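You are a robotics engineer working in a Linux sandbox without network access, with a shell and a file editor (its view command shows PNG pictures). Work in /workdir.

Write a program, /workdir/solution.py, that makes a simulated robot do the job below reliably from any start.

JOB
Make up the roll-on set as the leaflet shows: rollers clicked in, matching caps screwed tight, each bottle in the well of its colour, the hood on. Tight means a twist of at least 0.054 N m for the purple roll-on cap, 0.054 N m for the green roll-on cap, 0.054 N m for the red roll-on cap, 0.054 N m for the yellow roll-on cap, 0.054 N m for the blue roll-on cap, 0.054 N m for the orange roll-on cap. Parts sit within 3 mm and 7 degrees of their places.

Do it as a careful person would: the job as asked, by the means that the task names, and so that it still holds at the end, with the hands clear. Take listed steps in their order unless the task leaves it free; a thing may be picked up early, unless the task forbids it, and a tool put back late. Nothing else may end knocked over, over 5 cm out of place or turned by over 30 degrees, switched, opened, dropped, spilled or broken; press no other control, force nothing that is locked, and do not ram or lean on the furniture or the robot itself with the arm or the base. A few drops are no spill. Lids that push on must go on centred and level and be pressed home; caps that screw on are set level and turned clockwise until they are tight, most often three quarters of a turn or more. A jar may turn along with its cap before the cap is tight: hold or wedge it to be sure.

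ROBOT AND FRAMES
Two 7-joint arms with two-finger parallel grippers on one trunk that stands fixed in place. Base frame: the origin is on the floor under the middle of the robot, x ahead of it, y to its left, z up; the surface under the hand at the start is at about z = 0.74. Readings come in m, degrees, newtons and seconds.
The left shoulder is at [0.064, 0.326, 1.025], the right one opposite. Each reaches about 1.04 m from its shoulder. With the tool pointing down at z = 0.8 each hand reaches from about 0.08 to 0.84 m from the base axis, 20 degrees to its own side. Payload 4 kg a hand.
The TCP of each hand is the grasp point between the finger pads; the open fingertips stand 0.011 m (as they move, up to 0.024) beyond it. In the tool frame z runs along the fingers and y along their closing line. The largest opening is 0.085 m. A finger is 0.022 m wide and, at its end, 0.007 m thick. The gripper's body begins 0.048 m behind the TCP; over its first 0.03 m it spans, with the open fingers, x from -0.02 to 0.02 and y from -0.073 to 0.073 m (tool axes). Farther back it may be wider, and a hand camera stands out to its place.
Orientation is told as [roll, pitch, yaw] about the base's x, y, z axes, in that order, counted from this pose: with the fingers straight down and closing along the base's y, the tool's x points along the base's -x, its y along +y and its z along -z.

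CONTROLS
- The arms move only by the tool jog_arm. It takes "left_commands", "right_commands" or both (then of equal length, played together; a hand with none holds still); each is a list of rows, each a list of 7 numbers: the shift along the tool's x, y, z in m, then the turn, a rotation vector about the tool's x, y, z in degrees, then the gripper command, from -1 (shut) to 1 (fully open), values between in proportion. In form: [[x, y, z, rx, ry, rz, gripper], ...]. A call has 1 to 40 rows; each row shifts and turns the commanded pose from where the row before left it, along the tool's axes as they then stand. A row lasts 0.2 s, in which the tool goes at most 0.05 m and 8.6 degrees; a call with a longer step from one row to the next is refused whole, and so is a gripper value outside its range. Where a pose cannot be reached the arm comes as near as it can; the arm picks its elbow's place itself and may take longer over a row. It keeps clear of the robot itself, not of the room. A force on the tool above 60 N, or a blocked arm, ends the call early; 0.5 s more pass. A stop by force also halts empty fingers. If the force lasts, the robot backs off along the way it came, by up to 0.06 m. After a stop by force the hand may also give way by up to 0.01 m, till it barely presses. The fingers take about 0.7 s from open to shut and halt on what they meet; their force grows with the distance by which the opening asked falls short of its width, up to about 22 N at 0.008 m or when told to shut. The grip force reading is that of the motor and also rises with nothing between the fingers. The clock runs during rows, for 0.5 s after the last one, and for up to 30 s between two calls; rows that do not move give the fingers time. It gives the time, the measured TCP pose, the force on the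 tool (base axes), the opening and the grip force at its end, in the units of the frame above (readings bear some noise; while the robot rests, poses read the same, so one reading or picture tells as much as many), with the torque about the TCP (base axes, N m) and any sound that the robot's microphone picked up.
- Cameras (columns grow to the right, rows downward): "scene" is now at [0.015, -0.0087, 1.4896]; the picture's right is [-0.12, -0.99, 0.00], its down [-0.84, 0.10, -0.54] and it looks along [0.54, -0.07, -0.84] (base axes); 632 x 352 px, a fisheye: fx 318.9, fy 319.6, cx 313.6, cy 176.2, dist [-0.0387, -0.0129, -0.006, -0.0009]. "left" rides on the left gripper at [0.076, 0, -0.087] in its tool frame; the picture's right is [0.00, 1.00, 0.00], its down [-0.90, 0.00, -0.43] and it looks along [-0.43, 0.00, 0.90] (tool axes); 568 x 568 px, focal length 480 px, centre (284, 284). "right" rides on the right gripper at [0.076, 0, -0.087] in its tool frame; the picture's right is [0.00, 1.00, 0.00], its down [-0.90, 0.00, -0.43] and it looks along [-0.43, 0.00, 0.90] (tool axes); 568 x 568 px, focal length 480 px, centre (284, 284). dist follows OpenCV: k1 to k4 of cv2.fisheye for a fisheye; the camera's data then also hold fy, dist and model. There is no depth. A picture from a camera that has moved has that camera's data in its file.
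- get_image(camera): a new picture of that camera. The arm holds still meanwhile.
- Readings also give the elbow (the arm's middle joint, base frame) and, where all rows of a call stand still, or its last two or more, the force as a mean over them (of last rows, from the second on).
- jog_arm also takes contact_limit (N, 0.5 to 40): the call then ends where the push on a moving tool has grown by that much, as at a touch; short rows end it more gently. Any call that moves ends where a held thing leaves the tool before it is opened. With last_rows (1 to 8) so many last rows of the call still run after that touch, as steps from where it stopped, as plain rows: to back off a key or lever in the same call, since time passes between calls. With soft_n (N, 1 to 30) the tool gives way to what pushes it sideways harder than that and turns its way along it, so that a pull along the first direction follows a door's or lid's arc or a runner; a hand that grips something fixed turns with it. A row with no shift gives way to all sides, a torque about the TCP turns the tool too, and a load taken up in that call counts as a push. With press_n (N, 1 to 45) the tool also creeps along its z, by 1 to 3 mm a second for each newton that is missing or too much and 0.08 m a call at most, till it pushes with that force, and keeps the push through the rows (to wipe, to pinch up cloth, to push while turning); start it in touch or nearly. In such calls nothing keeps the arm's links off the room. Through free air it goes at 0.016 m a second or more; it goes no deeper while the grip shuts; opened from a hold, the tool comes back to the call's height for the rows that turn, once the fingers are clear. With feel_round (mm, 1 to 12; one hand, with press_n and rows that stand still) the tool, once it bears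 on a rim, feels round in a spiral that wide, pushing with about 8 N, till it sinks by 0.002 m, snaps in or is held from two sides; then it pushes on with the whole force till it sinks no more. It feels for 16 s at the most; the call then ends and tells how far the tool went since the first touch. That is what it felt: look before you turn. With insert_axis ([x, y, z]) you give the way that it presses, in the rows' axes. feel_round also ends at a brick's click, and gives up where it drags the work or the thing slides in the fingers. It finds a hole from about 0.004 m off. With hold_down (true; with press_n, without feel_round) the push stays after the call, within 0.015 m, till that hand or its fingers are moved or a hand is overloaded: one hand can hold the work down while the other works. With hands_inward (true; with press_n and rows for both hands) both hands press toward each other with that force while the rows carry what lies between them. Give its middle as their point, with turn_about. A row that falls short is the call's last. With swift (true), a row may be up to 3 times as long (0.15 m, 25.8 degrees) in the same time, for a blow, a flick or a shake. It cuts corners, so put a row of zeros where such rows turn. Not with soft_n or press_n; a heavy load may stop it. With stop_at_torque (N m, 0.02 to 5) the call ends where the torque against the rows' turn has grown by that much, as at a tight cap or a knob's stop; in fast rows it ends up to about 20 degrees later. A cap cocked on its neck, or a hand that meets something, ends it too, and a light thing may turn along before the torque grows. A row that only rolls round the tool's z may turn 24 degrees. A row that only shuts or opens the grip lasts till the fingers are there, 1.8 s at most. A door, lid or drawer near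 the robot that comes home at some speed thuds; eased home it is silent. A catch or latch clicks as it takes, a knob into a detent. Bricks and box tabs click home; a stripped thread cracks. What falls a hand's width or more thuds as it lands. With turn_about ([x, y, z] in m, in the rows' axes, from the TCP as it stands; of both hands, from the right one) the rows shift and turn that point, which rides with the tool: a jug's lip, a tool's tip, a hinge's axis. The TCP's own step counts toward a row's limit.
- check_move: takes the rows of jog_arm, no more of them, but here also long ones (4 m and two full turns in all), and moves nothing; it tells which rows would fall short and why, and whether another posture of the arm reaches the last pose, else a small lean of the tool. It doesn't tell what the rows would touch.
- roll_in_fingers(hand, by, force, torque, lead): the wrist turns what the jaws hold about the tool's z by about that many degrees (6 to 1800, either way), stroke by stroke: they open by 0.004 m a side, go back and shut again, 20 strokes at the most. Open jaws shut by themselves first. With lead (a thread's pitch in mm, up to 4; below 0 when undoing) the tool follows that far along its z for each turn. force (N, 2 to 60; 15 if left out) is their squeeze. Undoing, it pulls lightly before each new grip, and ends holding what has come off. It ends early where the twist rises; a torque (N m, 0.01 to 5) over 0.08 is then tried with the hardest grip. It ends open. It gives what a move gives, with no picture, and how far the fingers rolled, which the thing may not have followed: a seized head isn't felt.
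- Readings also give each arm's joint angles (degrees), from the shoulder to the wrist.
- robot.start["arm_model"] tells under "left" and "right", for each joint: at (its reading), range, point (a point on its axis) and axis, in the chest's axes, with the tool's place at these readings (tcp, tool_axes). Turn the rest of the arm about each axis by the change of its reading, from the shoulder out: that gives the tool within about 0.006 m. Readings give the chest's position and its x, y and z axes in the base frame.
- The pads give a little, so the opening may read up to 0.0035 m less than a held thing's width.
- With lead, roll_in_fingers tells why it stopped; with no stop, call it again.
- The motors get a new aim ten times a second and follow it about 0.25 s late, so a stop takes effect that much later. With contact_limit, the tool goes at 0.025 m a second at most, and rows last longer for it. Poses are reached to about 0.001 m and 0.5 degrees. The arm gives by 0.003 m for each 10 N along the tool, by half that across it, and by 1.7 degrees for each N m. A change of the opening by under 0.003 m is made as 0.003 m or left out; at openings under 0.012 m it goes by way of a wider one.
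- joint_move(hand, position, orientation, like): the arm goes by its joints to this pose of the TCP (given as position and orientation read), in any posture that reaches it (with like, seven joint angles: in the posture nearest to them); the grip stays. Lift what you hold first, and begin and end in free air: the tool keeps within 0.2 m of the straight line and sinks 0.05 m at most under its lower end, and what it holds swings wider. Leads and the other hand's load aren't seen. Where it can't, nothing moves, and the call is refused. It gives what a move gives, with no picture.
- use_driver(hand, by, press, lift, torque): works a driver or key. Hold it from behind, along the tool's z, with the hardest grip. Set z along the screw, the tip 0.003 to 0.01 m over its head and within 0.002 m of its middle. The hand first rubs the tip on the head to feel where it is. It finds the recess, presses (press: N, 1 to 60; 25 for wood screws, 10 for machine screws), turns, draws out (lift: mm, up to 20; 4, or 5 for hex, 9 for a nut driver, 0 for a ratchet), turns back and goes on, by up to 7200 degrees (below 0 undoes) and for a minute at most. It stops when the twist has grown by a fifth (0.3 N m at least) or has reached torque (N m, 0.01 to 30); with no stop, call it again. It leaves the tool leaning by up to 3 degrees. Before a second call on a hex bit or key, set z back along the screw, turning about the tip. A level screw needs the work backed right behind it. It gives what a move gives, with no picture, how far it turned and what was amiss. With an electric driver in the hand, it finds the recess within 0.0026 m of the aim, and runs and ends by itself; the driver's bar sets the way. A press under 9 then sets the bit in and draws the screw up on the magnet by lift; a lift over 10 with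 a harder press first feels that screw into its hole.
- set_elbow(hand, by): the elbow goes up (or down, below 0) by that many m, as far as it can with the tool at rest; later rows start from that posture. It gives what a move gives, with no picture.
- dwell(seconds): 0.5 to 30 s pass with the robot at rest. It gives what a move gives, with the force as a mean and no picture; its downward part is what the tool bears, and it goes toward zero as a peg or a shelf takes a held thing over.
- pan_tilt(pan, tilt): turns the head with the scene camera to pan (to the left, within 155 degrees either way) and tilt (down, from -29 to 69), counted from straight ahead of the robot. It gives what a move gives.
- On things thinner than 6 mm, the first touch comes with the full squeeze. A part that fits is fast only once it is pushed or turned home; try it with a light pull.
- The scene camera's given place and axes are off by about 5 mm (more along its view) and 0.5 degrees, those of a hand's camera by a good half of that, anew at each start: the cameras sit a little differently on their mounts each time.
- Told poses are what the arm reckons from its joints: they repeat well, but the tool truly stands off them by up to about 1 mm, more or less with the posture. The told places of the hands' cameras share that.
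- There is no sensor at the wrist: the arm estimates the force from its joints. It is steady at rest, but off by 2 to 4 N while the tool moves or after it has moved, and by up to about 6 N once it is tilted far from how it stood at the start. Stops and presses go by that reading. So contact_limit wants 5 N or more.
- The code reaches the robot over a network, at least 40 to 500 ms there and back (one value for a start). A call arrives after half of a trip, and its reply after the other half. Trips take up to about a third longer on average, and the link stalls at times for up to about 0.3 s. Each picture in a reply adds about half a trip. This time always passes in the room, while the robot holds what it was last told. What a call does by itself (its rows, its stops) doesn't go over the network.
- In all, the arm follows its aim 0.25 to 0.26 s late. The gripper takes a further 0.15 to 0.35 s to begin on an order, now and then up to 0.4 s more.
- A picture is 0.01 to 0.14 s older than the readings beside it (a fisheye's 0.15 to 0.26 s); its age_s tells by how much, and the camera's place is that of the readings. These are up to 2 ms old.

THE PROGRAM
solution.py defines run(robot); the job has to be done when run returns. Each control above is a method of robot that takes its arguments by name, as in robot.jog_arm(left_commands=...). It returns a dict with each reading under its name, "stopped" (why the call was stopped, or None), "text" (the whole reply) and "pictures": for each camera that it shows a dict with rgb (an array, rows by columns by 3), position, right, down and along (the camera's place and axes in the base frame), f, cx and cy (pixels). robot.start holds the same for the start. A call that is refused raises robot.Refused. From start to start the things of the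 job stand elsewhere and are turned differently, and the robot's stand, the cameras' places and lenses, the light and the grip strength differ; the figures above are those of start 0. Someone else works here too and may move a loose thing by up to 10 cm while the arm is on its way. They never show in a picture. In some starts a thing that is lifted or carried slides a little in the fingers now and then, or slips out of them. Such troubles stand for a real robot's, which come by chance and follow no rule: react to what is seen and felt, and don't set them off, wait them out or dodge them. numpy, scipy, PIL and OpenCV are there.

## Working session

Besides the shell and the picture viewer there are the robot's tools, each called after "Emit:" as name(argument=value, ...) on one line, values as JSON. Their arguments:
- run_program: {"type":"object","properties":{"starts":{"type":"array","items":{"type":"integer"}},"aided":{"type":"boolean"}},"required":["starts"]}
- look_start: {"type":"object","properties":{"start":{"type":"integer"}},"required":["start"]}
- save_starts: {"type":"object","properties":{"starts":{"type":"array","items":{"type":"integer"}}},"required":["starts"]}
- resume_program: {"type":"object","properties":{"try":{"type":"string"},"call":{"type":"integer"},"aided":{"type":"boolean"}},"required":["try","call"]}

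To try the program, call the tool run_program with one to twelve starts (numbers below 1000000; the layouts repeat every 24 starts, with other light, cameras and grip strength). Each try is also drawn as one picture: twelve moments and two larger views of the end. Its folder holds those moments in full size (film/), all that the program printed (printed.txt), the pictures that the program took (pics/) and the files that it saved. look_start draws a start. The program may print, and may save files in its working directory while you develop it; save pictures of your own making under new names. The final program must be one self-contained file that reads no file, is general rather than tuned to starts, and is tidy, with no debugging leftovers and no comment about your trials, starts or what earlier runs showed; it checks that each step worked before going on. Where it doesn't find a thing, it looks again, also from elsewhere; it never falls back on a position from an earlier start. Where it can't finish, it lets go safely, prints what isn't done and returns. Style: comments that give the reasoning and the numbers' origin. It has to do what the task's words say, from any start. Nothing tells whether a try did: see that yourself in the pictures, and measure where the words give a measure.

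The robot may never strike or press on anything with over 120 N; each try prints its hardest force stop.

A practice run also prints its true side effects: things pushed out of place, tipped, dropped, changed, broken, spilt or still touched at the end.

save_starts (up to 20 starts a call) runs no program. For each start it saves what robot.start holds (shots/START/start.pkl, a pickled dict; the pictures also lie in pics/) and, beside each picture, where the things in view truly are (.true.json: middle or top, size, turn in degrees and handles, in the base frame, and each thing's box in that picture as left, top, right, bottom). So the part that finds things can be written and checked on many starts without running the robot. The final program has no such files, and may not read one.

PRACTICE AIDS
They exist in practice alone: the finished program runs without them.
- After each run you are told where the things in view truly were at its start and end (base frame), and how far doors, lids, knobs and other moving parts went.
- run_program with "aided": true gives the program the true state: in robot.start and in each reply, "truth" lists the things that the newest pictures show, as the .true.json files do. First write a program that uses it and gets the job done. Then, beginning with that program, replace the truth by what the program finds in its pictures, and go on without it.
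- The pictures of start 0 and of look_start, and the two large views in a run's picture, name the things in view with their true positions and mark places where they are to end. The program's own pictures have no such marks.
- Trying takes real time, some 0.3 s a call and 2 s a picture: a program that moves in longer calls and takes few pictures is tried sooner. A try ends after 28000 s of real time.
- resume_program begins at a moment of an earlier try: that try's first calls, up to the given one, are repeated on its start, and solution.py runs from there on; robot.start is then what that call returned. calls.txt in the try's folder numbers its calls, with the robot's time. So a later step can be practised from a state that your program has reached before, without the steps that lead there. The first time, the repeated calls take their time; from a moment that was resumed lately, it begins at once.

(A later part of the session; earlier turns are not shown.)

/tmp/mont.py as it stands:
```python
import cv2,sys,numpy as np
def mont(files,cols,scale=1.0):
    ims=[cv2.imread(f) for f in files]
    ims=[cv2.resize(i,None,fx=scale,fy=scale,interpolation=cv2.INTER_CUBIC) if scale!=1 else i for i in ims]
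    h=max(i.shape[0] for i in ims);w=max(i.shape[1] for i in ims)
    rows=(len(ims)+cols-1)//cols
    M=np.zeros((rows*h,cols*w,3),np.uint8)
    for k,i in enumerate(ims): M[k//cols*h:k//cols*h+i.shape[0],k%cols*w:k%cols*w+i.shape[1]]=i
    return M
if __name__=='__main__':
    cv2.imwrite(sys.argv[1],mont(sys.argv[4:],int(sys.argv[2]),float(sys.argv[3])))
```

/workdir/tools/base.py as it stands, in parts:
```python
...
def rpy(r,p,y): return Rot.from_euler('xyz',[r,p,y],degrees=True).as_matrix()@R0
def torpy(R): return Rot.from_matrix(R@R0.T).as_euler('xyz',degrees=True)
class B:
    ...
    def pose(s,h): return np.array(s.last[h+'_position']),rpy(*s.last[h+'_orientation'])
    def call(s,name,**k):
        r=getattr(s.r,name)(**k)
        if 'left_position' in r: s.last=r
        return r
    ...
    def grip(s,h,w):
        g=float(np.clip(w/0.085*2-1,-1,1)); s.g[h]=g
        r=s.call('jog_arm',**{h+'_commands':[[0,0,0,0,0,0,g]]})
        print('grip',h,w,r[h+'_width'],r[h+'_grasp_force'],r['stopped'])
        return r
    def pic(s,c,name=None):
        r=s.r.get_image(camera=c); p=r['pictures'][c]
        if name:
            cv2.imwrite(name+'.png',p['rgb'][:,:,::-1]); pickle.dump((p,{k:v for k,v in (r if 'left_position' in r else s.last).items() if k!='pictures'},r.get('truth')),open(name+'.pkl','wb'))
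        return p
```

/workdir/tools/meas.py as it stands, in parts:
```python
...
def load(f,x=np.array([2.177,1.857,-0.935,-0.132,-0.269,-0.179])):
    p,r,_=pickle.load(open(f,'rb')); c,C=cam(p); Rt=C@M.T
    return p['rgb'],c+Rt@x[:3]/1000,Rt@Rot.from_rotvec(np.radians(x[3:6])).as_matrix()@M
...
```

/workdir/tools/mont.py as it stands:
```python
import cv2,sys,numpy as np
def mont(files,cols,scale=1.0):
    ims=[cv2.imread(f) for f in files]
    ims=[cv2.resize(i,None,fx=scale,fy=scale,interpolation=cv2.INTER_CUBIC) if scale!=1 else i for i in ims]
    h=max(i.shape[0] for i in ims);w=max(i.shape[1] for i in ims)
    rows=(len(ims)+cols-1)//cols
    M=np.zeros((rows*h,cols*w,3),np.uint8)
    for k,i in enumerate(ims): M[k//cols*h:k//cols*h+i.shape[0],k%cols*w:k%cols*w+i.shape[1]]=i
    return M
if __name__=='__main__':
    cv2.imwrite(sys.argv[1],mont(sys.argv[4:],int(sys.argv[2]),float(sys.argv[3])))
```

View /tmp/m.png

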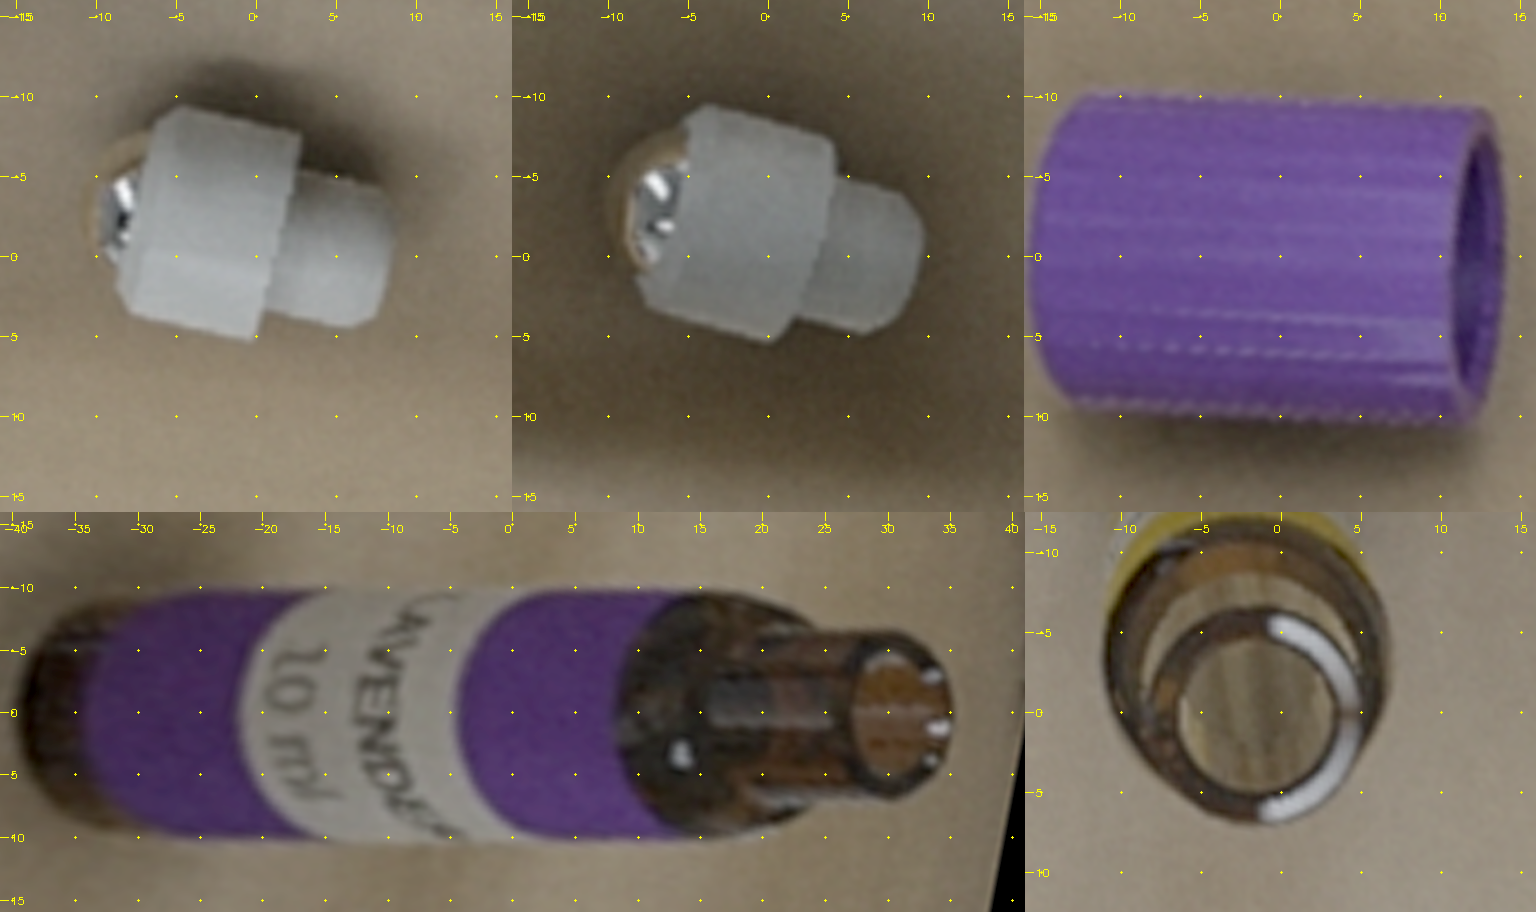

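```bash
cd /workdir; cat >> tools/base.py <<'E'
def Rz(d): return Rot.from_euler('z',d,degrees=True).as_matrix()
def Ry(d): return Rot.from_euler('y',d,degrees=True).as_matrix()
def Rx(d): return Rot.from_euler('x',d,degrees=True).as_matrix()
def extra(r):
    L=r['text'].split('\n'); i=[k for k,l in enumerate(L) if l.startswith('head pan')]
    return ' | '.join(L[i[0]+1:]) if i else r['text']
class C(B):
    def __init__(s,robot):
        B.__init__(s,robot); s.cmd={h:s.pose(h) for h in ('left','right')}
        s.g={h:(float(np.clip(s.last[h+'_width']/0.085*2-1,-1,1)) if s.last[h+'_grasp_force']<5 else -1.) for h in ('left','right')}
    def show(s,h,tag,r):
        print(tag,h,r[h+'_position'],r[h+'_orientation'],'F',r[h+'_wrist_force'],'M',r[h+'_moment'],'w',r[h+'_width'],r[h+'_grasp_force'],'t',r['t'],extra(r))
    def go(s,h,p,R=None,step=0.04,ang=7.5,tail=0,quiet=False,**k):
        p0,Rs=s.cmd[h]; p=np.array(p,float)
        if R is None: R=Rs
        rv=Rot.from_matrix(Rs.T@R).as_rotvec()
        n=max(1,int(np.ceil(max(np.linalg.norm(p-p0)/step,np.degrees(np.linalg.norm(rv))/ang))))
        rows=[[*map(float,(Rs@Rot.from_rotvec(rv*i/n).as_matrix()).T@(p-p0)/n),*map(float,np.degrees(rv/n)),s.g[h]] for i in range(n)]+[[0,0,0,0,0,0,s.g[h]]]*tail
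        for i in range(0,len(rows),40):
            r=s.call('jog_arm',**{h+'_commands':rows[i:i+40]},**k)
            if r['stopped']: break
        s.cmd[h]=(p,R); pp,RR=s.pose(h)
        if r['stopped'] or np.linalg.norm(pp-p)>0.004: s.cmd[h]=(pp,RR)
        if not quiet: s.show(h,'go err %s %s'%(np.round((pp-p)*1000,1),np.round(Rot.from_matrix(RR@R.T).as_rotvec(degrees=True),1)),r)
        return r
    def fine(s,h,p,R,dz=0.004,n=3):
        p=np.array(p,float)
        s.go(h,p+[0,0,dz*n],R,tail=1,quiet=True)
        for i in range(n-1,-1,-1):
            pp,RR=s.pose(h); pc,Rc=s.cmd[h]
            s.go(h,pc+(p+[0,0,dz*i]-pp),R@RR.T@Rc,tail=1,quiet=True)
            pp,RR=s.pose(h); print('  fine',np.round((pp-p-[0,0,dz*i])*1000,1),np.round(Rot.from_matrix(RR@R.T).as_rotvec(degrees=True),1))
    def rel(s,h,d,**k): return s.go(h,s.cmd[h][0]+d,**k)
    def still(s,h,n,**k):
        r=s.call('jog_arm',**{h+'_commands':[[0,0,0,0,0,0,s.g[h]]]*n},**k); s.cmd[h]=s.pose(h); s.show(h,'still',r); return r
    def jm(s,h,p,R,like=None):
        r=s.call('joint_move',hand=h,position=[float(x) for x in p],orientation=[float(x) for x in torpy(R)],**({'like':like} if like else {}))
        s.cmd[h]=(np.array(p,float),R); s.show(h,'jm',r); print('   q',r[h+'_joint angles']); return r
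E
cat > tools/p3.py <<'E'
def run(robot):
    b=C(robot); h='right'
    b.go(h,[0.3815,-0.014,0.88],rpy(0,0,-87.85)); b.grip(h,0.055)
    b.fine(h,[0.3815,-0.014,0.778],rpy(0,0,-87.85)); b.grip(h,0)
    b.pic(h,'a0')
    b.go(h,[0.3815,-0.014,0.90]); b.pic(h,'a1')
    b.go(h,[0.5,0.0,0.90],rpy(0,0,-180))
    b.go(h,[0.6351,0.033,0.90],rpy(0,0,-260.47))
    b.fine(h,[0.6351,0.033,0.797],rpy(0,0,-260.47)); b.pic(h,'a2')
    b.rel(h,[0,0,-0.02],step=0.001,contact_limit=6)
    b.still(h,10,press_n=20)
    b.pic(h,'a3')
    b.rel(h,[0,0,0.005],step=0.001)
    b.rel(h,[0,0,0.002],step=0.001)
    b.rel(h,[0,0,-0.01],step=0.001,contact_limit=6)
    b.grip(h,0.055); b.rel(h,[0,0,0.1]); b.pic(h,'a4')
    b.go(h,[0.559,-0.008,0.88],rpy(0,0,-260.47)); b.grip(h,0.035)
    b.fine(h,[0.559,-0.008,0.80],rpy(0,0,-260.47)); b.grip(h,0); b.pic(h,'a5')
    b.rel(h,[0,0,0.08])
    w=np.array([0.6351,0.033,0])+0.0175*np.array([np.cos(np.radians(-80.47)),np.sin(np.radians(-80.47)),0])
    b.go(h,w+[0,0,0.88]); b.fine(h,w+[0,0,0.842],rpy(0,0,-260.47)); b.pic(h,'a6')
    b.rel(h,[0,0,-0.04],step=0.002,contact_limit=6)
    b.still(h,10,press_n=15)
    b.pic(h,'a7')
    b.rel(h,[0,0,0.004],step=0.001)
    r=b.call('roll_in_fingers',hand=h,by=60,force=20,torque=0.07); b.show(h,'roll',r); b.cmd[h]=b.pose(h)
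    b.grip(h,0.035); b.pic(h,'a8'); b.rel(h,[0,0,0.06]); b.pic(h,'a9')
    b.go(h,[0.39,-0.17,0.88],rpy(0,0,-260)); b.go(h,[0.39,-0.17,0.80],rpy(0,0,-278.3),tail=2);b.pic(h,'b0')
E
cat tools/base.py tools/p3.py > solution.py
```

```text
(no output)
```

Emit:
run_program(starts=[0], aided=true)

```text
start 0: the program ran to its end; ended at 89 s after 53 calls; force stops 0; side effects: none; picture: runs/005_start0/film.png
truly, at the start (base frame, m): dark wooden plinth middle [0.635, 0.033, 0.747], turned -80.0 degrees; bamboo well block middle [0.381, -0.014, 0.755], turned 92.0 degrees; purple lavender roll-on bottle middle [0.491, 0.045, 0.771], turned -160.0 degrees; green tea tree roll-on bottle middle [0.746, 0.183, 0.771], turned 131.0 degrees; red rosehip roll-on bottle middle [0.657, 0.281, 0.771], turned -136.0 degrees; yellow chamomile roll-on bottle middle [0.559, -0.008, 0.771], turned -81.0 degrees; blue juniper roll-on bottle middle [0.515, 0.149, 0.771], turned 110.0 degrees; orange neroli roll-on bottle middle [0.714, 0.243, 0.771], turned 38.0 degrees; clear display hood middle [0.748, 0.01, 0.794], turned -94.0 degrees; white roller insert middle [0.764, -0.155, 0.747], turned 47.0 degrees; white roller insert middle [0.674, -0.119, 0.746], turned -174.0 degrees; white roller insert middle [0.609, -0.114, 0.746], turned 29.0 degrees; white roller insert middle [0.39, -0.17, 0.746], turned 80.0 degrees; white roller insert middle [0.784, -0.239, 0.746], turned 87.0 degrees; white roller insert middle [0.493, 0.091, 0.747], turned -102.0 degrees; purple roll-on cap middle [0.457, -0.225, 0.75], turned 156.0 degrees
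truly, at the end (base frame, m): dark wooden plinth middle [0.636, 0.033, 0.747], turned -81.0 degrees; bamboo well block middle [0.636, 0.033, 0.762], turned -81.0 degrees; purple lavender roll-on bottle middle [0.491, 0.045, 0.771], turned -160.0 degrees; green tea tree roll-on bottle middle [0.746, 0.183, 0.771], turned 131.0 degrees; red rosehip roll-on bottle middle [0.657, 0.281, 0.771], turned -136.0 degrees; yellow chamomile roll-on bottle middle [0.639, 0.016, 0.788], turned -141.0 degrees; blue juniper roll-on bottle middle [0.515, 0.149, 0.771], turned 110.0 degrees; orange neroli roll-on bottle middle [0.714, 0.243, 0.771], turned 38.0 degrees; clear display hood middle [0.748, 0.01, 0.794], turned -94.0 degrees; white roller insert middle [0.34, -0.158, 0.747], turned 88.0 degrees; white roller insert middle [0.493, 0.091, 0.747], turned -102.0 degrees; purple roll-on cap middle [0.457, -0.225, 0.75], turned 156.0 degrees; green roll-on cap middle [0.627, 0.221, 0.75], turned -141.0 degrees; red roll-on cap middle [0.497, 0.312, 0.75], turned -44.0 degrees; yellow roll-on cap middle [0.497, -0.043, 0.75], turned 127.0 degrees; blue roll-on cap middle [0.365, -0.278, 0.75], turned -46.0 degrees
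.0378 21.8 t 38.2 
go err [-1.3 -0.6  8.2] [-0.   0.3 -0.1] right [0.6353, 0.0332, 0.7846] [-0.1, -0.1, 99.2] F [0.2, -0.2, 2.9] M [0.04, -0.17, 0.06] w 0.0378 21.4 t 40.4 stopped in row 7 (right hand): the force on the tool changed by as much as was asked; the commanded pose now lies on the row's line, as far along as the tool got
grip right 0.055 0.055 0.1 None
go err [-0.7 -0.7 -0.8] [-0.4 -0.2  0. ] right [0.6346, 0.0325, 0.8838] [-0.2, 0.3, 99.2] F [0.4, -0.5, 2.9] M [0.18, -0.03, 0.08] w 0.055 0.0 t 43.5 
go err [-0.9 -0.1 -0.1] [-0.  -0.4 -0.2] right [0.5581, -0.0081, 0.8799] [-0.4, 0.1, 99.3] F [0.4, -1.9, 0.6] M [0.36, -0.02, 0.11] w 0.055 0.1 t 45.4 
grip right 0.035 0.0347 0.1 None
  fine [-0.1 -0.2 -0.2] [-0.2  0.3  0.1]
  fine [0.4 0.2 0.7] [ 0.3 -0.4  0.1]
  fine [-0.8  0.2 -0.5] [0.3 0.1 0.1]
grip right 0 0.0199 22.0 None
go err [-1.2  0.5 -1.1] [-0.5 -0.1  0.3] right [0.5579, -0.0072, 0.8792] [0.3, 0.2, 99.6] F [1.8, -1.3, 0.5] M [0.18, 0.21, 0.12] w 0.0199 22.1 t 55.2 
go err [-0.3  0.4 -1.2] [-0.4 -0.1  0.4] right [0.6377, 0.0161, 0.8788] [0.3, 0.1, 99.7] F [-0.7, -1.7, 1.0] M [0.23, -0.28, 0.18] w 0.0199 22.1 t 56.9 
  fine [-0.2  0.9 -0.2] [ 0.1 -0.2  0.1]
  fine [-0.1 -0.4 -0.2] [ 0.1 -0.1  0.1]
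  fine [-0.1  0.2 -0.3] [-0.3  0.5  0.1]
go err [-0.1  0.  13.9] [-0.3 -0.   0.3] right [0.6385, 0.0156, 0.8167] [0.4, 0.2, 99.6] F [-0.3, -1.8, 2.8] M [0.31, 0.04, 0.08] w 0.0199 21.5 t 66.4 stopped in row 16 (right hand): the force on the tool changed by as much as was asked; the commanded pose now lies on the row's line, as far along as the tool got
still right [0.6393, 0.016, 0.8167] [0.2, 0.1, 99.6] F [-2.4, -2.7, 13.7] M [0.3, 0.12, 0.08] w 0.0199 21.8 t 69.2 
go err [-0.2 -0.2 -4. ] [ 0.1 -0.3  0. ] right [0.6391, 0.0158, 0.8167] [-0.1, 0.0, 99.6] F [-0.7, -2.2, 10.0] M [0.21, 0.15, 0.07] w 0.0199 21.7 t 71.6 
roll right [0.6379, 0.0156, 0.811] [0.3, 0.4, 39.5] F [0.2, -2.0, 1.5] M [0.37, -0.08, -0.02] w 0.0296 0.0 t 80.0 fingers rolled: 60.0 | strokes: 1
grip right 0.035 0.0347 0.0 None
go err [-0.2 -0.2  0.6] [-0.2 -0.4  0. ] right [0.6377, 0.0154, 0.8716] [-0.1, 0.2, 39.5] F [1.2, -1.6, 0.4] M [0.29, 0.19, 0.15] w 0.0347 0.1 t 83.1 
go err [-1.5  0.7  0.7] [ 0.1 -0.2  0.1] right [0.3885, -0.1693, 0.8807] [-0.2, -0.1, 100.1] F [-0.4, -0.6, 0.1] M [0.14, -0.04, 0.1] w 0.0347 0.0 t 86.2 
go err [-0.4  0.3 -0.4] [-0.3 -0.1  0. ] right [0.3896, -0.1697, 0.7996] [-0.1, 0.3, 81.7] F [1.0, -0.9, 1.6] M [0.19, 0.23, 0.09] w 0.0347 0.1 t 88.1
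```

```bash
cd /workdir; head -n 22 runs/005_start0/printed.txt | cut -c1-330; cd runs/005_start0;  python3 ../../tools/mont.py /tmp/m.png 4 0.8 a*.png b0.png
```

```text
go err [-0.5 -0.5 -0.3] [ 0.  -0.1 -0.2] right [0.381, -0.0145, 0.8797] [0.1, 0.0, -88.1] F [-0.2, -2.2, -0.8] M [0.49, -0.09, 0.31] w 0.085 0.2 t 3.2 
grip right 0.055 0.0554 0.0 None
  fine [-0.1 -0.1  0. ] [-0.1 -0.  -0.1]
  fine [0.7 0.  0.2] [0.  0.  0.3]
  fine [-0.5 -0.2 -0.1] [ 0.   0.  -0.1]
grip right 0 0.0378 21.7 None
go err [-0.1 -0.3 -0.7] [-0.2 -0.  -0.1] right [0.3814, -0.0143, 0.8993] [0.0, 0.0, -88.0] F [0.3, 0.3, -1.2] M [0.08, -0.12, 0.11] w 0.0378 21.8 t 14.4 
go err [0.1 0.  0. ] [0.2 0.1 0.1] right [0.5001, 0.0, 0.9] [-0.2, -0.1, -179.9] F [1.0, -1.2, 0.1] M [0.12, 0.25, 0.1] w 0.0378 22.0 t 18.3 
go err [ 0.2 -0.8 -0.9] [-0.1  0.2 -0. ] right [0.6353, 0.0322, 0.8991] [0.2, 0.1, 99.5] F [-0.2, 0.7, -1.1] M [-0.04, 0.0, 0.0] w 0.0378 21.8 t 21.4 
  fine [-0.5  0.3 -0.6] [-0.1  0.1  0.1]
  fine [0.4 0.  0.1] [0.4 0.1 0.1]
  fine [-0.4 -0.2  0.1] [-0.2 -0.4 -0.4]
go err [ 0.7 -0.4  7.6] [ 0.  -0.1 -0.2] right [0.6355, 0.0329, 0.785] [-0.3, 0.2, 99.1] F [0.3, -0.1, 2.1] M [0.04, -0.07, 0.16] w 0.0378 21.7 t 31.6 stopped in row 17 (right hand): the force on the tool changed by as much as was asked; the commanded pose now lies on the row's line, as far along as the tool got
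still right [0.6363, 0.0336, 0.7845] [-0.6, 0.1, 99.2] F [-3.8, -2.3, 18.1] M [-0.11, 0.05, 0.17] w 0.0378 22.0 t 34.4 
go err [ 0.3  0.2 -5.1] [0.2 0.2 0.1] right [0.6366, 0.0338, 0.7844] [-0.4, -0.1, 99.3] F [-2.0, -1.1, 13.8] M [-0.1, -0.09, 0.12] w 0.0378 22.0 t 36.9 
go err [ 0.   0.1 -1.9] [0. 0. 0.] right [0.6366, 0.0339, 0.7845] [-0.4, -0.1, 99.3] F [-1.0, -0.5, 11.0] M [-0.07, -0.13, 0.12] w 0.0378 21.8 t 38.2 
go err [-1.3 -0.6  8.2] [-0.   0.3 -0.1] right [0.6353, 0.0332, 0.7846] [-0.1, -0.1, 99.2] F [0.2, -0.2, 2.9] M [0.04, -0.17, 0.06] w 0.0378 21.4 t 40.4 stopped in row 7 (right hand): the force on the tool changed by as much as was asked; the commanded pose now lies on the row's line, as far along as the tool got
grip right 0.055 0.055 0.1 None
go err [-0.7 -0.7 -0.8] [-0.4 -0.2  0. ] right [0.6346, 0.0325, 0.8838] [-0.2, 0.3, 99.2] F [0.4, -0.5, 2.9] M [0.18, -0.03, 0.08] w 0.055 0.0 t 43.5 
go err [-0.9 -0.1 -0.1] [-0.  -0.4 -0.2] right [0.5581, -0.0081, 0.8799] [-0.4, 0.1, 99.3] F [0.4, -1.9, 0.6] M [0.36, -0.02, 0.11] w 0.055 0.1 t 45.4 
grip right 0.035 0.0347 0.1 None
  fine [-0.1 -0.2 -0.2] [-0.2  0.3  0.1]
```

View /tmp/m.png

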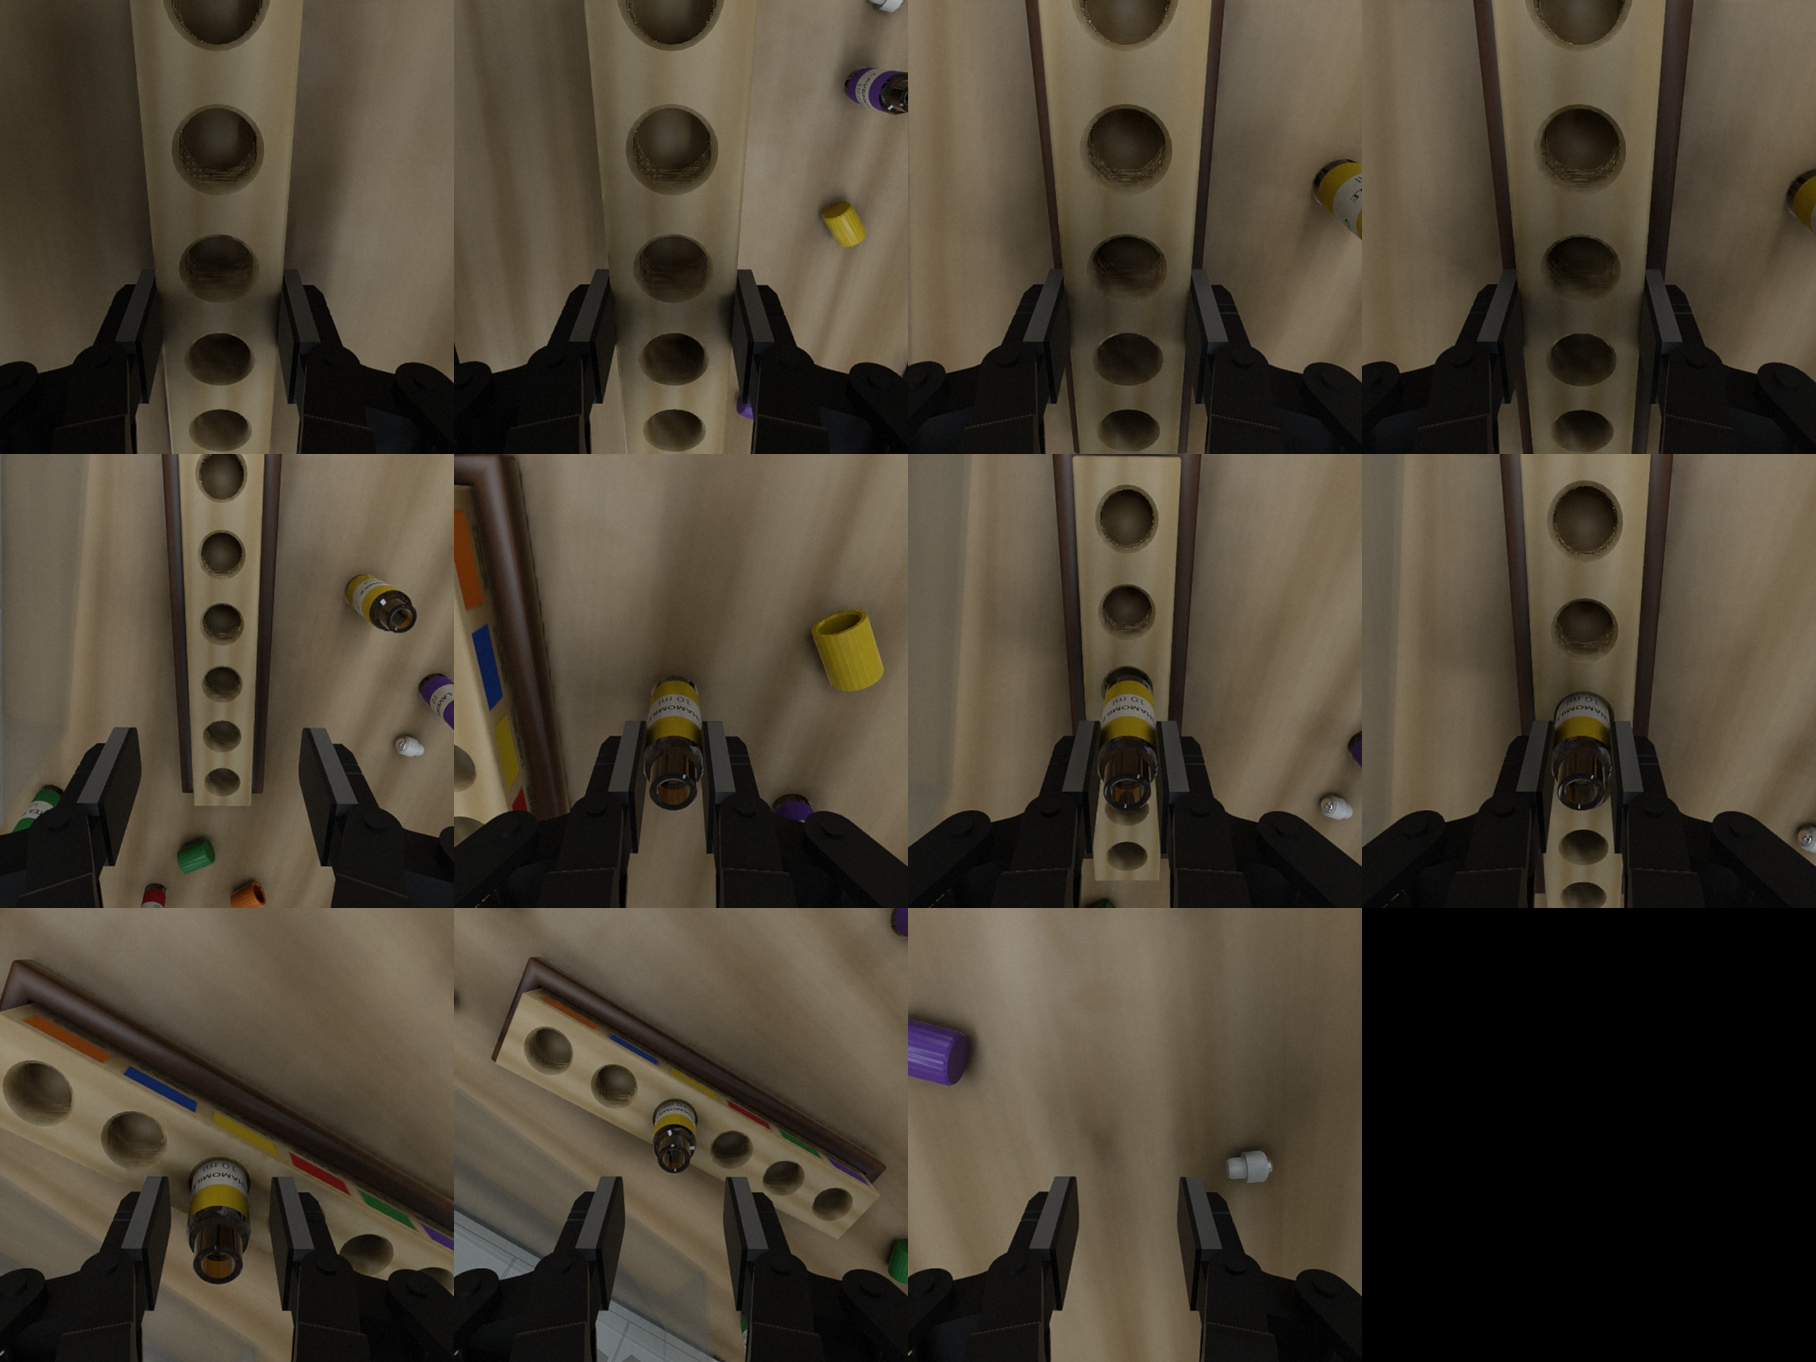

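```bash
cd /workdir; cat > tools/vis0.py <<'E'
from scipy.optimize import least_squares
from scipy.ndimage import gaussian_filter1d
MOUNT=np.array([[0,-0.9026,-0.4305],[1,0,0],[0,-0.4305,0.9026]]); MP=np.array([0.076,0,-0.087])
class V:
    def __init__(s,rgb,t,R,cal):
        s.rgb=rgb; s.pos=t+R@(MP+np.array(cal[:3])/1000); s.C=R@Rot.from_rotvec(cal[3:],degrees=True).as_matrix()@MOUNT
        s.L=np.log(cv2.GaussianBlur(rgb.astype(np.float32),(0,0),0.8)+6)
    def proj(s,X):
        q=(X-s.pos)@s.C; return q[...,:2]/q[...,2:]*480.4+283.5
    def back(s,uv,z):
        uv=np.atleast_2d(uv); d=np.c_[(uv-283.5)/480.4,np.ones(len(uv))]@s.C.T
        return s.pos+d*((z-s.pos[2])/d[:,2:])
def samp(F,uv):
    sh=uv.shape[:-1]; uv=uv.reshape(-1,sh[-1],2).astype(np.float32)
    return cv2.remap(F,uv[...,0],uv[...,1],cv2.INTER_LINEAR,borderMode=cv2.BORDER_REPLICATE).reshape(sh)
def lathe(prof,n=32):
    a=np.linspace(0,2*np.pi,n,endpoint=False)
    return np.vstack([np.c_[r*np.cos(a),r*np.sin(a),np.full(n,h)] for h,r in prof])/1000
ROLLER=[lathe([(0,6.65),(8,6.65),(9.5,5.2)]),lathe([(-7,3.6),(-6,4.4),(0,4.4)])]
CAP=[lathe([(-12.5,9.8),(11.8,9.8),(12.5,9.1)])]
def outline(v,parts,R,t,step=2.5):
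    hs=[];out=[];nn=[]
    for P in parts:
        uv=v.proj(P@R.T+t).astype(np.float32); i=cv2.convexHull(uv,returnPoints=False,clockwise=False)[:,0]; hs.append((uv[i],P[i]))
    for k,(uv,P) in enumerate(hs):
        uv=np.vstack([uv,uv[:1]]);P=np.vstack([P,P[:1]]); d=np.diff(uv,axis=0); l=np.linalg.norm(d,axis=1)+1e-9; c=np.r_[0,np.cumsum(l)]
        u=np.arange(0,c[-1],step); j=np.searchsorted(c,u,'right')-1; w=((u-c[j])/l[j])[:,None]
        Q=P[j]*(1-w)+P[j+1]*w; q=uv[j]*(1-w)+uv[j+1]*w; n=np.c_[d[j,1],-d[j,0]]/l[j,None]
        keep=np.ones(len(q),bool)
        for m,(o,_) in enumerate(hs):
            if m!=k: keep&=np.array([cv2.pointPolygonTest(o,(float(a),float(b)),True)<-1 for a,b in q+n])
        out.append(Q[keep]);nn.append(n[keep])
    return np.vstack(out),np.vstack(nn)
def lying(x,z):
    a=x[2]; ax=np.array([np.cos(a),np.sin(a),0]); return np.c_[[0,0,-1.],np.cross(ax,[0,0,-1.]),ax],np.array([x[0],x[1],z])
def fit(v,F,parts,pose,x,ranges=(8,5,3,2)):
    x=np.array(x,float)
    for rg in ranges:
        P,n=outline(v,parts,*pose(x)); R,t=pose(x); uv=v.proj(P@R.T+t)
        o=np.arange(-rg-2,rg+2.01,0.25); pr=samp(F,uv[:,None]+n[:,None]*o[None,:,None])
        g=-gaussian_filter1d(pr,3,axis=1,order=1)[:,8:-8]*4; j=g.argmax(1); w=np.sqrt(np.clip(g.max(1)/np.median(g.max(1)),0,1)); tg=uv+n*o[8:-8][j][:,None]
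        def res(x):
            R,t=pose(x); return ((v.proj(P@R.T+t)-tg)*n).sum(1)*w
        s=least_squares(res,x,loss='soft_l1',f_scale=0.5,x_scale='jac'); x=s.x
    P,n=outline(v,parts,*pose(x)); R,t=pose(x); uv=v.proj(P@R.T+t)
    return x,float(np.mean(samp(F,uv-2*n)-samp(F,uv+2*n))),uv
def find_lying(v,F,parts,z,near,rad=0.07):
    from scipy import ndimage
    yy,xx=np.mgrid[:568,:568]; X=v.back(np.c_[xx.ravel(),yy.ravel()],z).reshape(568,568,3)
    G=cv2.GaussianBlur(F,(0,0),6)*(np.linalg.norm(X[...,:2]-near[:2],axis=2)<rad)*(cv2.erode(v.rgb.max(2),np.ones((9,9)))>30)
    i=np.unravel_index(G.argmax(),G.shape); lab,_=ndimage.label(cv2.GaussianBlur(F,(0,0),1.5)>G.max()*0.5); c=X[lab==lab[i]].mean(0)
    fits=[fit(v,F,parts,lambda x:lying(x,z),[c[0],c[1],a]) for a in np.radians(np.arange(0,360,30))]
    return max(fits,key=lambda f:f[1])
def Fwhite(v):
    F=v.L[...,2]-v.L[...,0]; return F-np.median(F[:350])
def Fyellow(v):
    F=v.L[...,1]-v.L[...,2]; return F-np.median(F[:350])
CAL0=[1.599,1.885,-0.721,-0.091,-0.08,-0.211]
def mkview(rgb,r,h,cal=CAL0): return V(rgb,np.array(r[h+'_position']),rpy(*r[h+'_orientation']),cal)
E
python3 - <<'E'
exec(open('tools/base.py').read()); exec(open('tools/vis0.py').read())
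o=[]
for f,F,parts,z,near in (('005_start0/b0',Fwhite,ROLLER,0.7467,[0.34,-0.158]),('003_start0/roller',Fwhite,ROLLER,0.7467,[0.39,-0.17]),('005_start0/a5',Fyellow,CAP,0.75,[0.497,-0.043])):
    p,r,_=pickle.load(open(f'runs/{f}.pkl','rb')); v=mkview(p['rgb'],r,'right')
    x,sc,uv=find_lying(v,F(v),parts,z,np.array(near),0.02); print(x,np.degrees(x[2]),sc)
    c=uv.mean(0).astype(int)-60; im=cv2.resize(p['rgb'][c[1]:c[1]+120,c[0]:c[0]+120,::-1],None,fx=4,fy=4,interpolation=cv2.INTER_CUBIC)
    for q in uv: cv2.circle(im,tuple(((q-c+0.5)*4).astype(int)),1,(0,0,255),-1)
    o.append(im)
cv2.imwrite('/tmp/m.png',np.hstack(o))
E
```

```text
[ 0.34232746 -0.15837771  3.10778093] 178.06273086071207 0.3039611876010895
[ 0.38964108 -0.16798788  4.49927118] 257.78924968691507 0.23691223561763763
[ 0.49705008 -0.04322787  2.206662  ] 126.43241933412996 0.736358642578125
```

View /tmp/m.png

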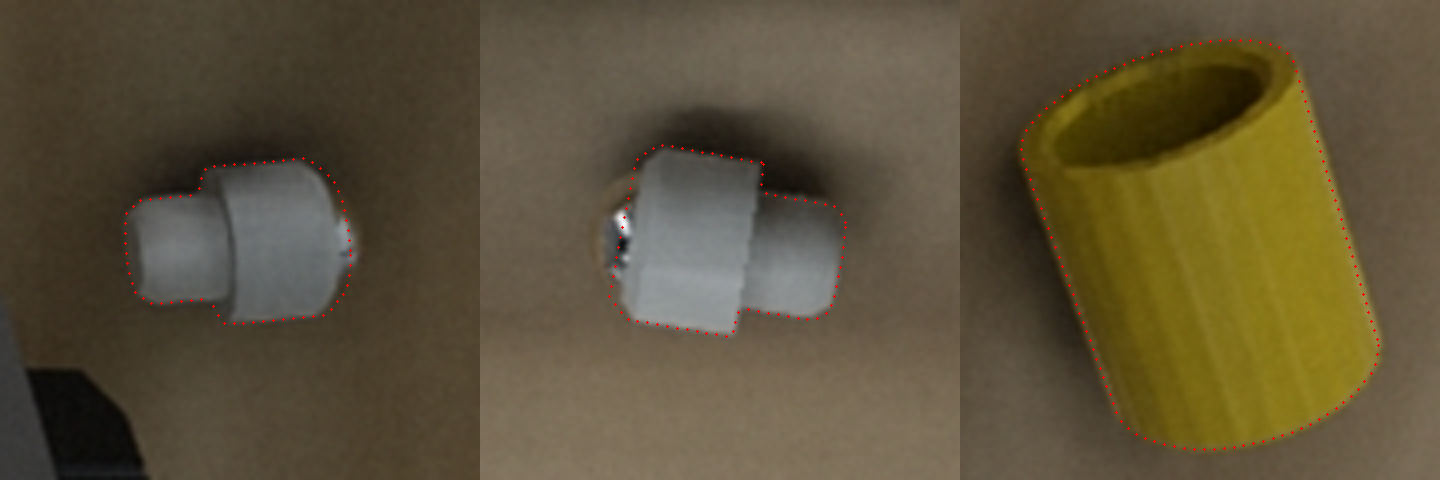

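```bash
cd /workdir; cat >> tools/vis0.py <<'E'
def look(b,h,name=None):
    b.call('dwell',seconds=0.5); p=b.pic(h,name); return mkview(p['rgb'],b.last,h)
def level(phi,el=0):
    return Rz(phi)@Ry(el)@np.array([[0,0,1.],[0,-1,0],[1,0,0]])
E
cat > tools/p4.py <<'E'
def run(robot):
    b=C(robot); h='right'
    b.go(h,[0.38,-0.16,0.88]); b.go(h,[0.38,-0.16,0.88],rpy(0,0,-150)); b.go(h,[0.36,-0.16,0.82],rpy(0,0,-2))
    v=look(b,h,'r0'); x,sc,_=find_lying(v,Fwhite(v),ROLLER,0.7467,np.array([0.342,-0.158]),0.02); print(x,sc)
    a=np.array([np.cos(x[2]),np.sin(x[2]),0]); R=rpy(0,0,np.degrees(x[2])-180)
    b.grip(h,0.024)
    b.fine(h,np.array([x[0],x[1],0.766])+a*0.0115,R); b.grip(h,0); look(b,h,'r1')
    t,Rt=b.pose(h); off=Rt.T@(np.array([x[0],x[1],0.7467])-t); off[1]=0; print('off',off)
    b.rel(h,[0,0,0.03]); look(b,h,'r2'); b.go(h,[0.45,-0.15,0.95])
    w=np.array([0.6388,0.0158,0.819]); R=level(25)
    b.jm(h,w-R@off+[0,0,0.08],R)
    b.go('left',[0.55,0.25,0.98],rpy(0,0,-90)); b.go('left',[0.62,0.15,0.88],level(-85,40))
    b.fine(h,w-R@off+[0,0,0.010],R); look(b,h,'r3'); b.pic('left','r3l'); b.pic('scene','r3s')
    b.rel(h,[0,0,-0.012],step=0.001,contact_limit=6); look(b,h,'r4'); b.pic('left','r4l')
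    b.still(h,15,press_n=15,insert_axis=[-1,0,0]); look(b,h,'r5'); b.pic('left','r5l')
    b.still(h,15,press_n=30,insert_axis=[-1,0,0]); look(b,h,'r6'); b.pic('left','r6l')
E
cat tools/base.py tools/vis0.py tools/p4.py > solution.py; tail -3 runs/005_start0/calls.txt
```

```text
51 86.2 s jog_arm
52 88.1 s jog_arm
53 88.5 s get_image
```

Emit:
resume_program(try="005_start0", call=52, aided=true)

```text
start 0: the program ran to its end; ended at 163 s after 40 calls; force stops 0; side effects: ro yellow is still touched; ro roller3 is still touched; picture: runs/006_start0/film.png
truly, at the start (base frame, m): dark wooden plinth middle [0.635, 0.033, 0.747], turned -80.0 degrees; bamboo well block middle [0.381, -0.014, 0.755], turned 92.0 degrees; purple lavender roll-on bottle middle [0.491, 0.045, 0.771], turned -160.0 degrees; green tea tree roll-on bottle middle [0.746, 0.183, 0.771], turned 131.0 degrees; red rosehip roll-on bottle middle [0.657, 0.281, 0.771], turned -136.0 degrees; yellow chamomile roll-on bottle middle [0.559, -0.008, 0.771], turned -81.0 degrees; blue juniper roll-on bottle middle [0.515, 0.149, 0.771], turned 110.0 degrees; orange neroli roll-on bottle middle [0.714, 0.243, 0.771], turned 38.0 degrees; clear display hood middle [0.748, 0.01, 0.794], turned -94.0 degrees; white roller insert middle [0.764, -0.155, 0.747], turned 47.0 degrees; white roller insert middle [0.674, -0.119, 0.746], turned -174.0 degrees; white roller insert middle [0.609, -0.114, 0.746], turned 29.0 degrees; white roller insert middle [0.39, -0.17, 0.746], turned 80.0 degrees; white roller insert middle [0.784, -0.239, 0.746], turned 87.0 degrees; white roller insert middle [0.493, 0.091, 0.747], turned -102.0 degrees; purple roll-on cap middle [0.457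, -0.225, 0.75], turned 156.0 degrees
truly, at the end (base frame, m): dark wooden plinth middle [0.637, 0.034, 0.747], turned -81.0 degrees; bamboo well block middle [0.637, 0.034, 0.762], turned -81.0 degrees; purple lavender roll-on bottle middle [0.491, 0.045, 0.771], turned -160.0 degrees; green tea tree roll-on bottle middle [0.746, 0.183, 0.771], turned 131.0 degrees; red rosehip roll-on bottle middle [0.657, 0.281, 0.771], turned -136.0 degrees; yellow chamomile roll-on bottle middle [0.642, 0.018, 0.788], turned -140.0 degrees; blue juniper roll-on bottle middle [0.515, 0.149, 0.771], turned 110.0 degrees; orange neroli roll-on bottle middle [0.714, 0.243, 0.771], turned 38.0 degrees; clear display hood middle [0.748, 0.01, 0.794], turned -94.0 degrees; white roller insert middle [0.764, -0.155, 0.747], turned 47.0 degrees; white roller insert middle [0.674, -0.119, 0.746], turned -174.0 degrees; white roller insert middle [0.643, 0.018, 0.821], turned -49.0 degrees; white roller insert middle [0.493, 0.091, 0.747], turned -102.0 degrees; purple roll-on cap middle [0.457, -0.225, 0.75], turned 156.0 degrees; green roll-on cap middle [0.627, 0.221, 0.75], turned -141.0 degrees; red roll-on cap middle [0.497, 0.312, 0.75], turned -44.0 degrees
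go err [-0.4 -0.2  1.1] [ 0.2 -0.1 -0.1] right [0.3796, -0.1602, 0.8811] [-0.2, 0.1, 81.6] F [0.4, -2.0, 0.8] M [0.36, 0.04, 0.02] w 0.0347 0.0 t 89.6 
go err [-0.4  0.6  0.8] [ 0.  -0.2 -0. ] right [0.3796, -0.1594, 0.8808] [0.1, 0.2, -150.0] F [1.0, -1.2, 0.2] M [0.27, 0.08, 0.07] w 0.0347 0.1 t 94.0 
go err [0.  0.  0.7] [ 0.5 -0.1  0.2] right [0.36, -0.16, 0.8207] [0.5, -0.1, -1.8] F [0.0, -2.3, 1.2] M [0.24, -0.09, -0.02] w 0.0347 0.0 t 98.8 
[ 0.34232825 -0.15791883  3.10007692] 0.2283746302127838
grip right 0.024 0.0238 0.1 None
  fine [ 0.8 -0.1  0. ] [ 0.   0.  -0.1]
  fine [-0.6  0.2 -0.2] [-0.1  0.1 -0. ]
  fine [0.3 0.2 0. ] [ 0.   0.1 -0. ]
grip right 0 0.0125 21.8 None
off [-0.01128276  0.          0.01938034]
go err [-0.9  1.   0.4] [ 0.3  0.2 -0.2] right [0.3305, -0.1573, 0.7963] [0.0, 0.1, -2.4] F [-0.4, -1.1, 0.1] M [0.07, -0.11, 0.03] w 0.0125 21.9 t 113.2 
go err [-0.8 -0.2  0.4] [ 0.3  0.3 -0.3] right [0.4492, -0.1502, 0.9504] [0.0, 0.2, -2.5] F [-1.5, -0.1, 1.3] M [0.04, -0.15, 0.08] w 0.0125 21.5 t 116.8 
solution.py:155: UserWarning: Gimbal lock detected. Setting third angle to zero since it is not possible to uniquely determine all angles.
  b.jm(h,w-R@off+[0,0,0.08],R)
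jm right [0.6212, 0.0077, 0.91] [32.8, 89.8, -122.1] F [4.1, -2.7, 2.0] M [-0.25, 0.07, 0.36] w 0.0125 22.3 t 128.1 
   q [25.1, 63.3, -14.6, 121.9, -6.6, -95.8, 12.5]
go err [-26.6   8.3  26.8] [-0.1  0.3 28.8] left [0.5234, 0.2583, 1.0068] [-0.3, 0.0, -61.2] F [-1.5, 0.4, -0.3] M [0.07, -0.2, -0.11] w 0.085 0.1 t 130.8 
go err [-0.1 -0.7  1. ] [-0.1 -0.2 -0.1] left [0.6199, 0.1493, 0.881] [-0.3, 50.1, 94.7] F [-1.8, -0.1, -1.0] M [0.06, 0.05, 0.13] w 0.085 0.1 t 136.1 
  fine [-0.1 -0.   0. ] [ 0.3  0.  -0. ]
  fine [ 0.9 -0.  -0.1] [-0.1  0.1  0. ]
  fine [-0.5 -0.2  0.1] [-0.1  0.   0. ]
go err [0.8 0.6 2.8] [ 0.1 -0.1  0.1] right [0.6216, 0.0081, 0.8314] [164.3, 89.7, 9.3] F [1.8, -4.0, 4.9] M [-0.29, -0.04, 0.57] w 0.0125 21.9 t 147.7 
still right [0.6226, 0.0081, 0.8301] [179.3, 88.5, 24.3] F [0.7, -4.3, 14.9] M [-0.27, -0.23, 0.5] w 0.0125 21.5 t 154.0 
still right [0.6246, 0.0097, 0.8283] [179.9, 86.8, 24.8] F [-1.8, -6.6, 30.1] M [-0.1, -0.6, 0.54] w 0.0125 22.1 t 160.1 heard: snap
```

```bash
cd /workdir/runs/006_start0;  python3 ../../tools/mont.py /tmp/m.png 4 0.85 r1.png r2.png r3.png r3l.png r4.png r4l.png r5.png r5l.png r6.png r6l.png r3s.png
```

```text
(no output)
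```

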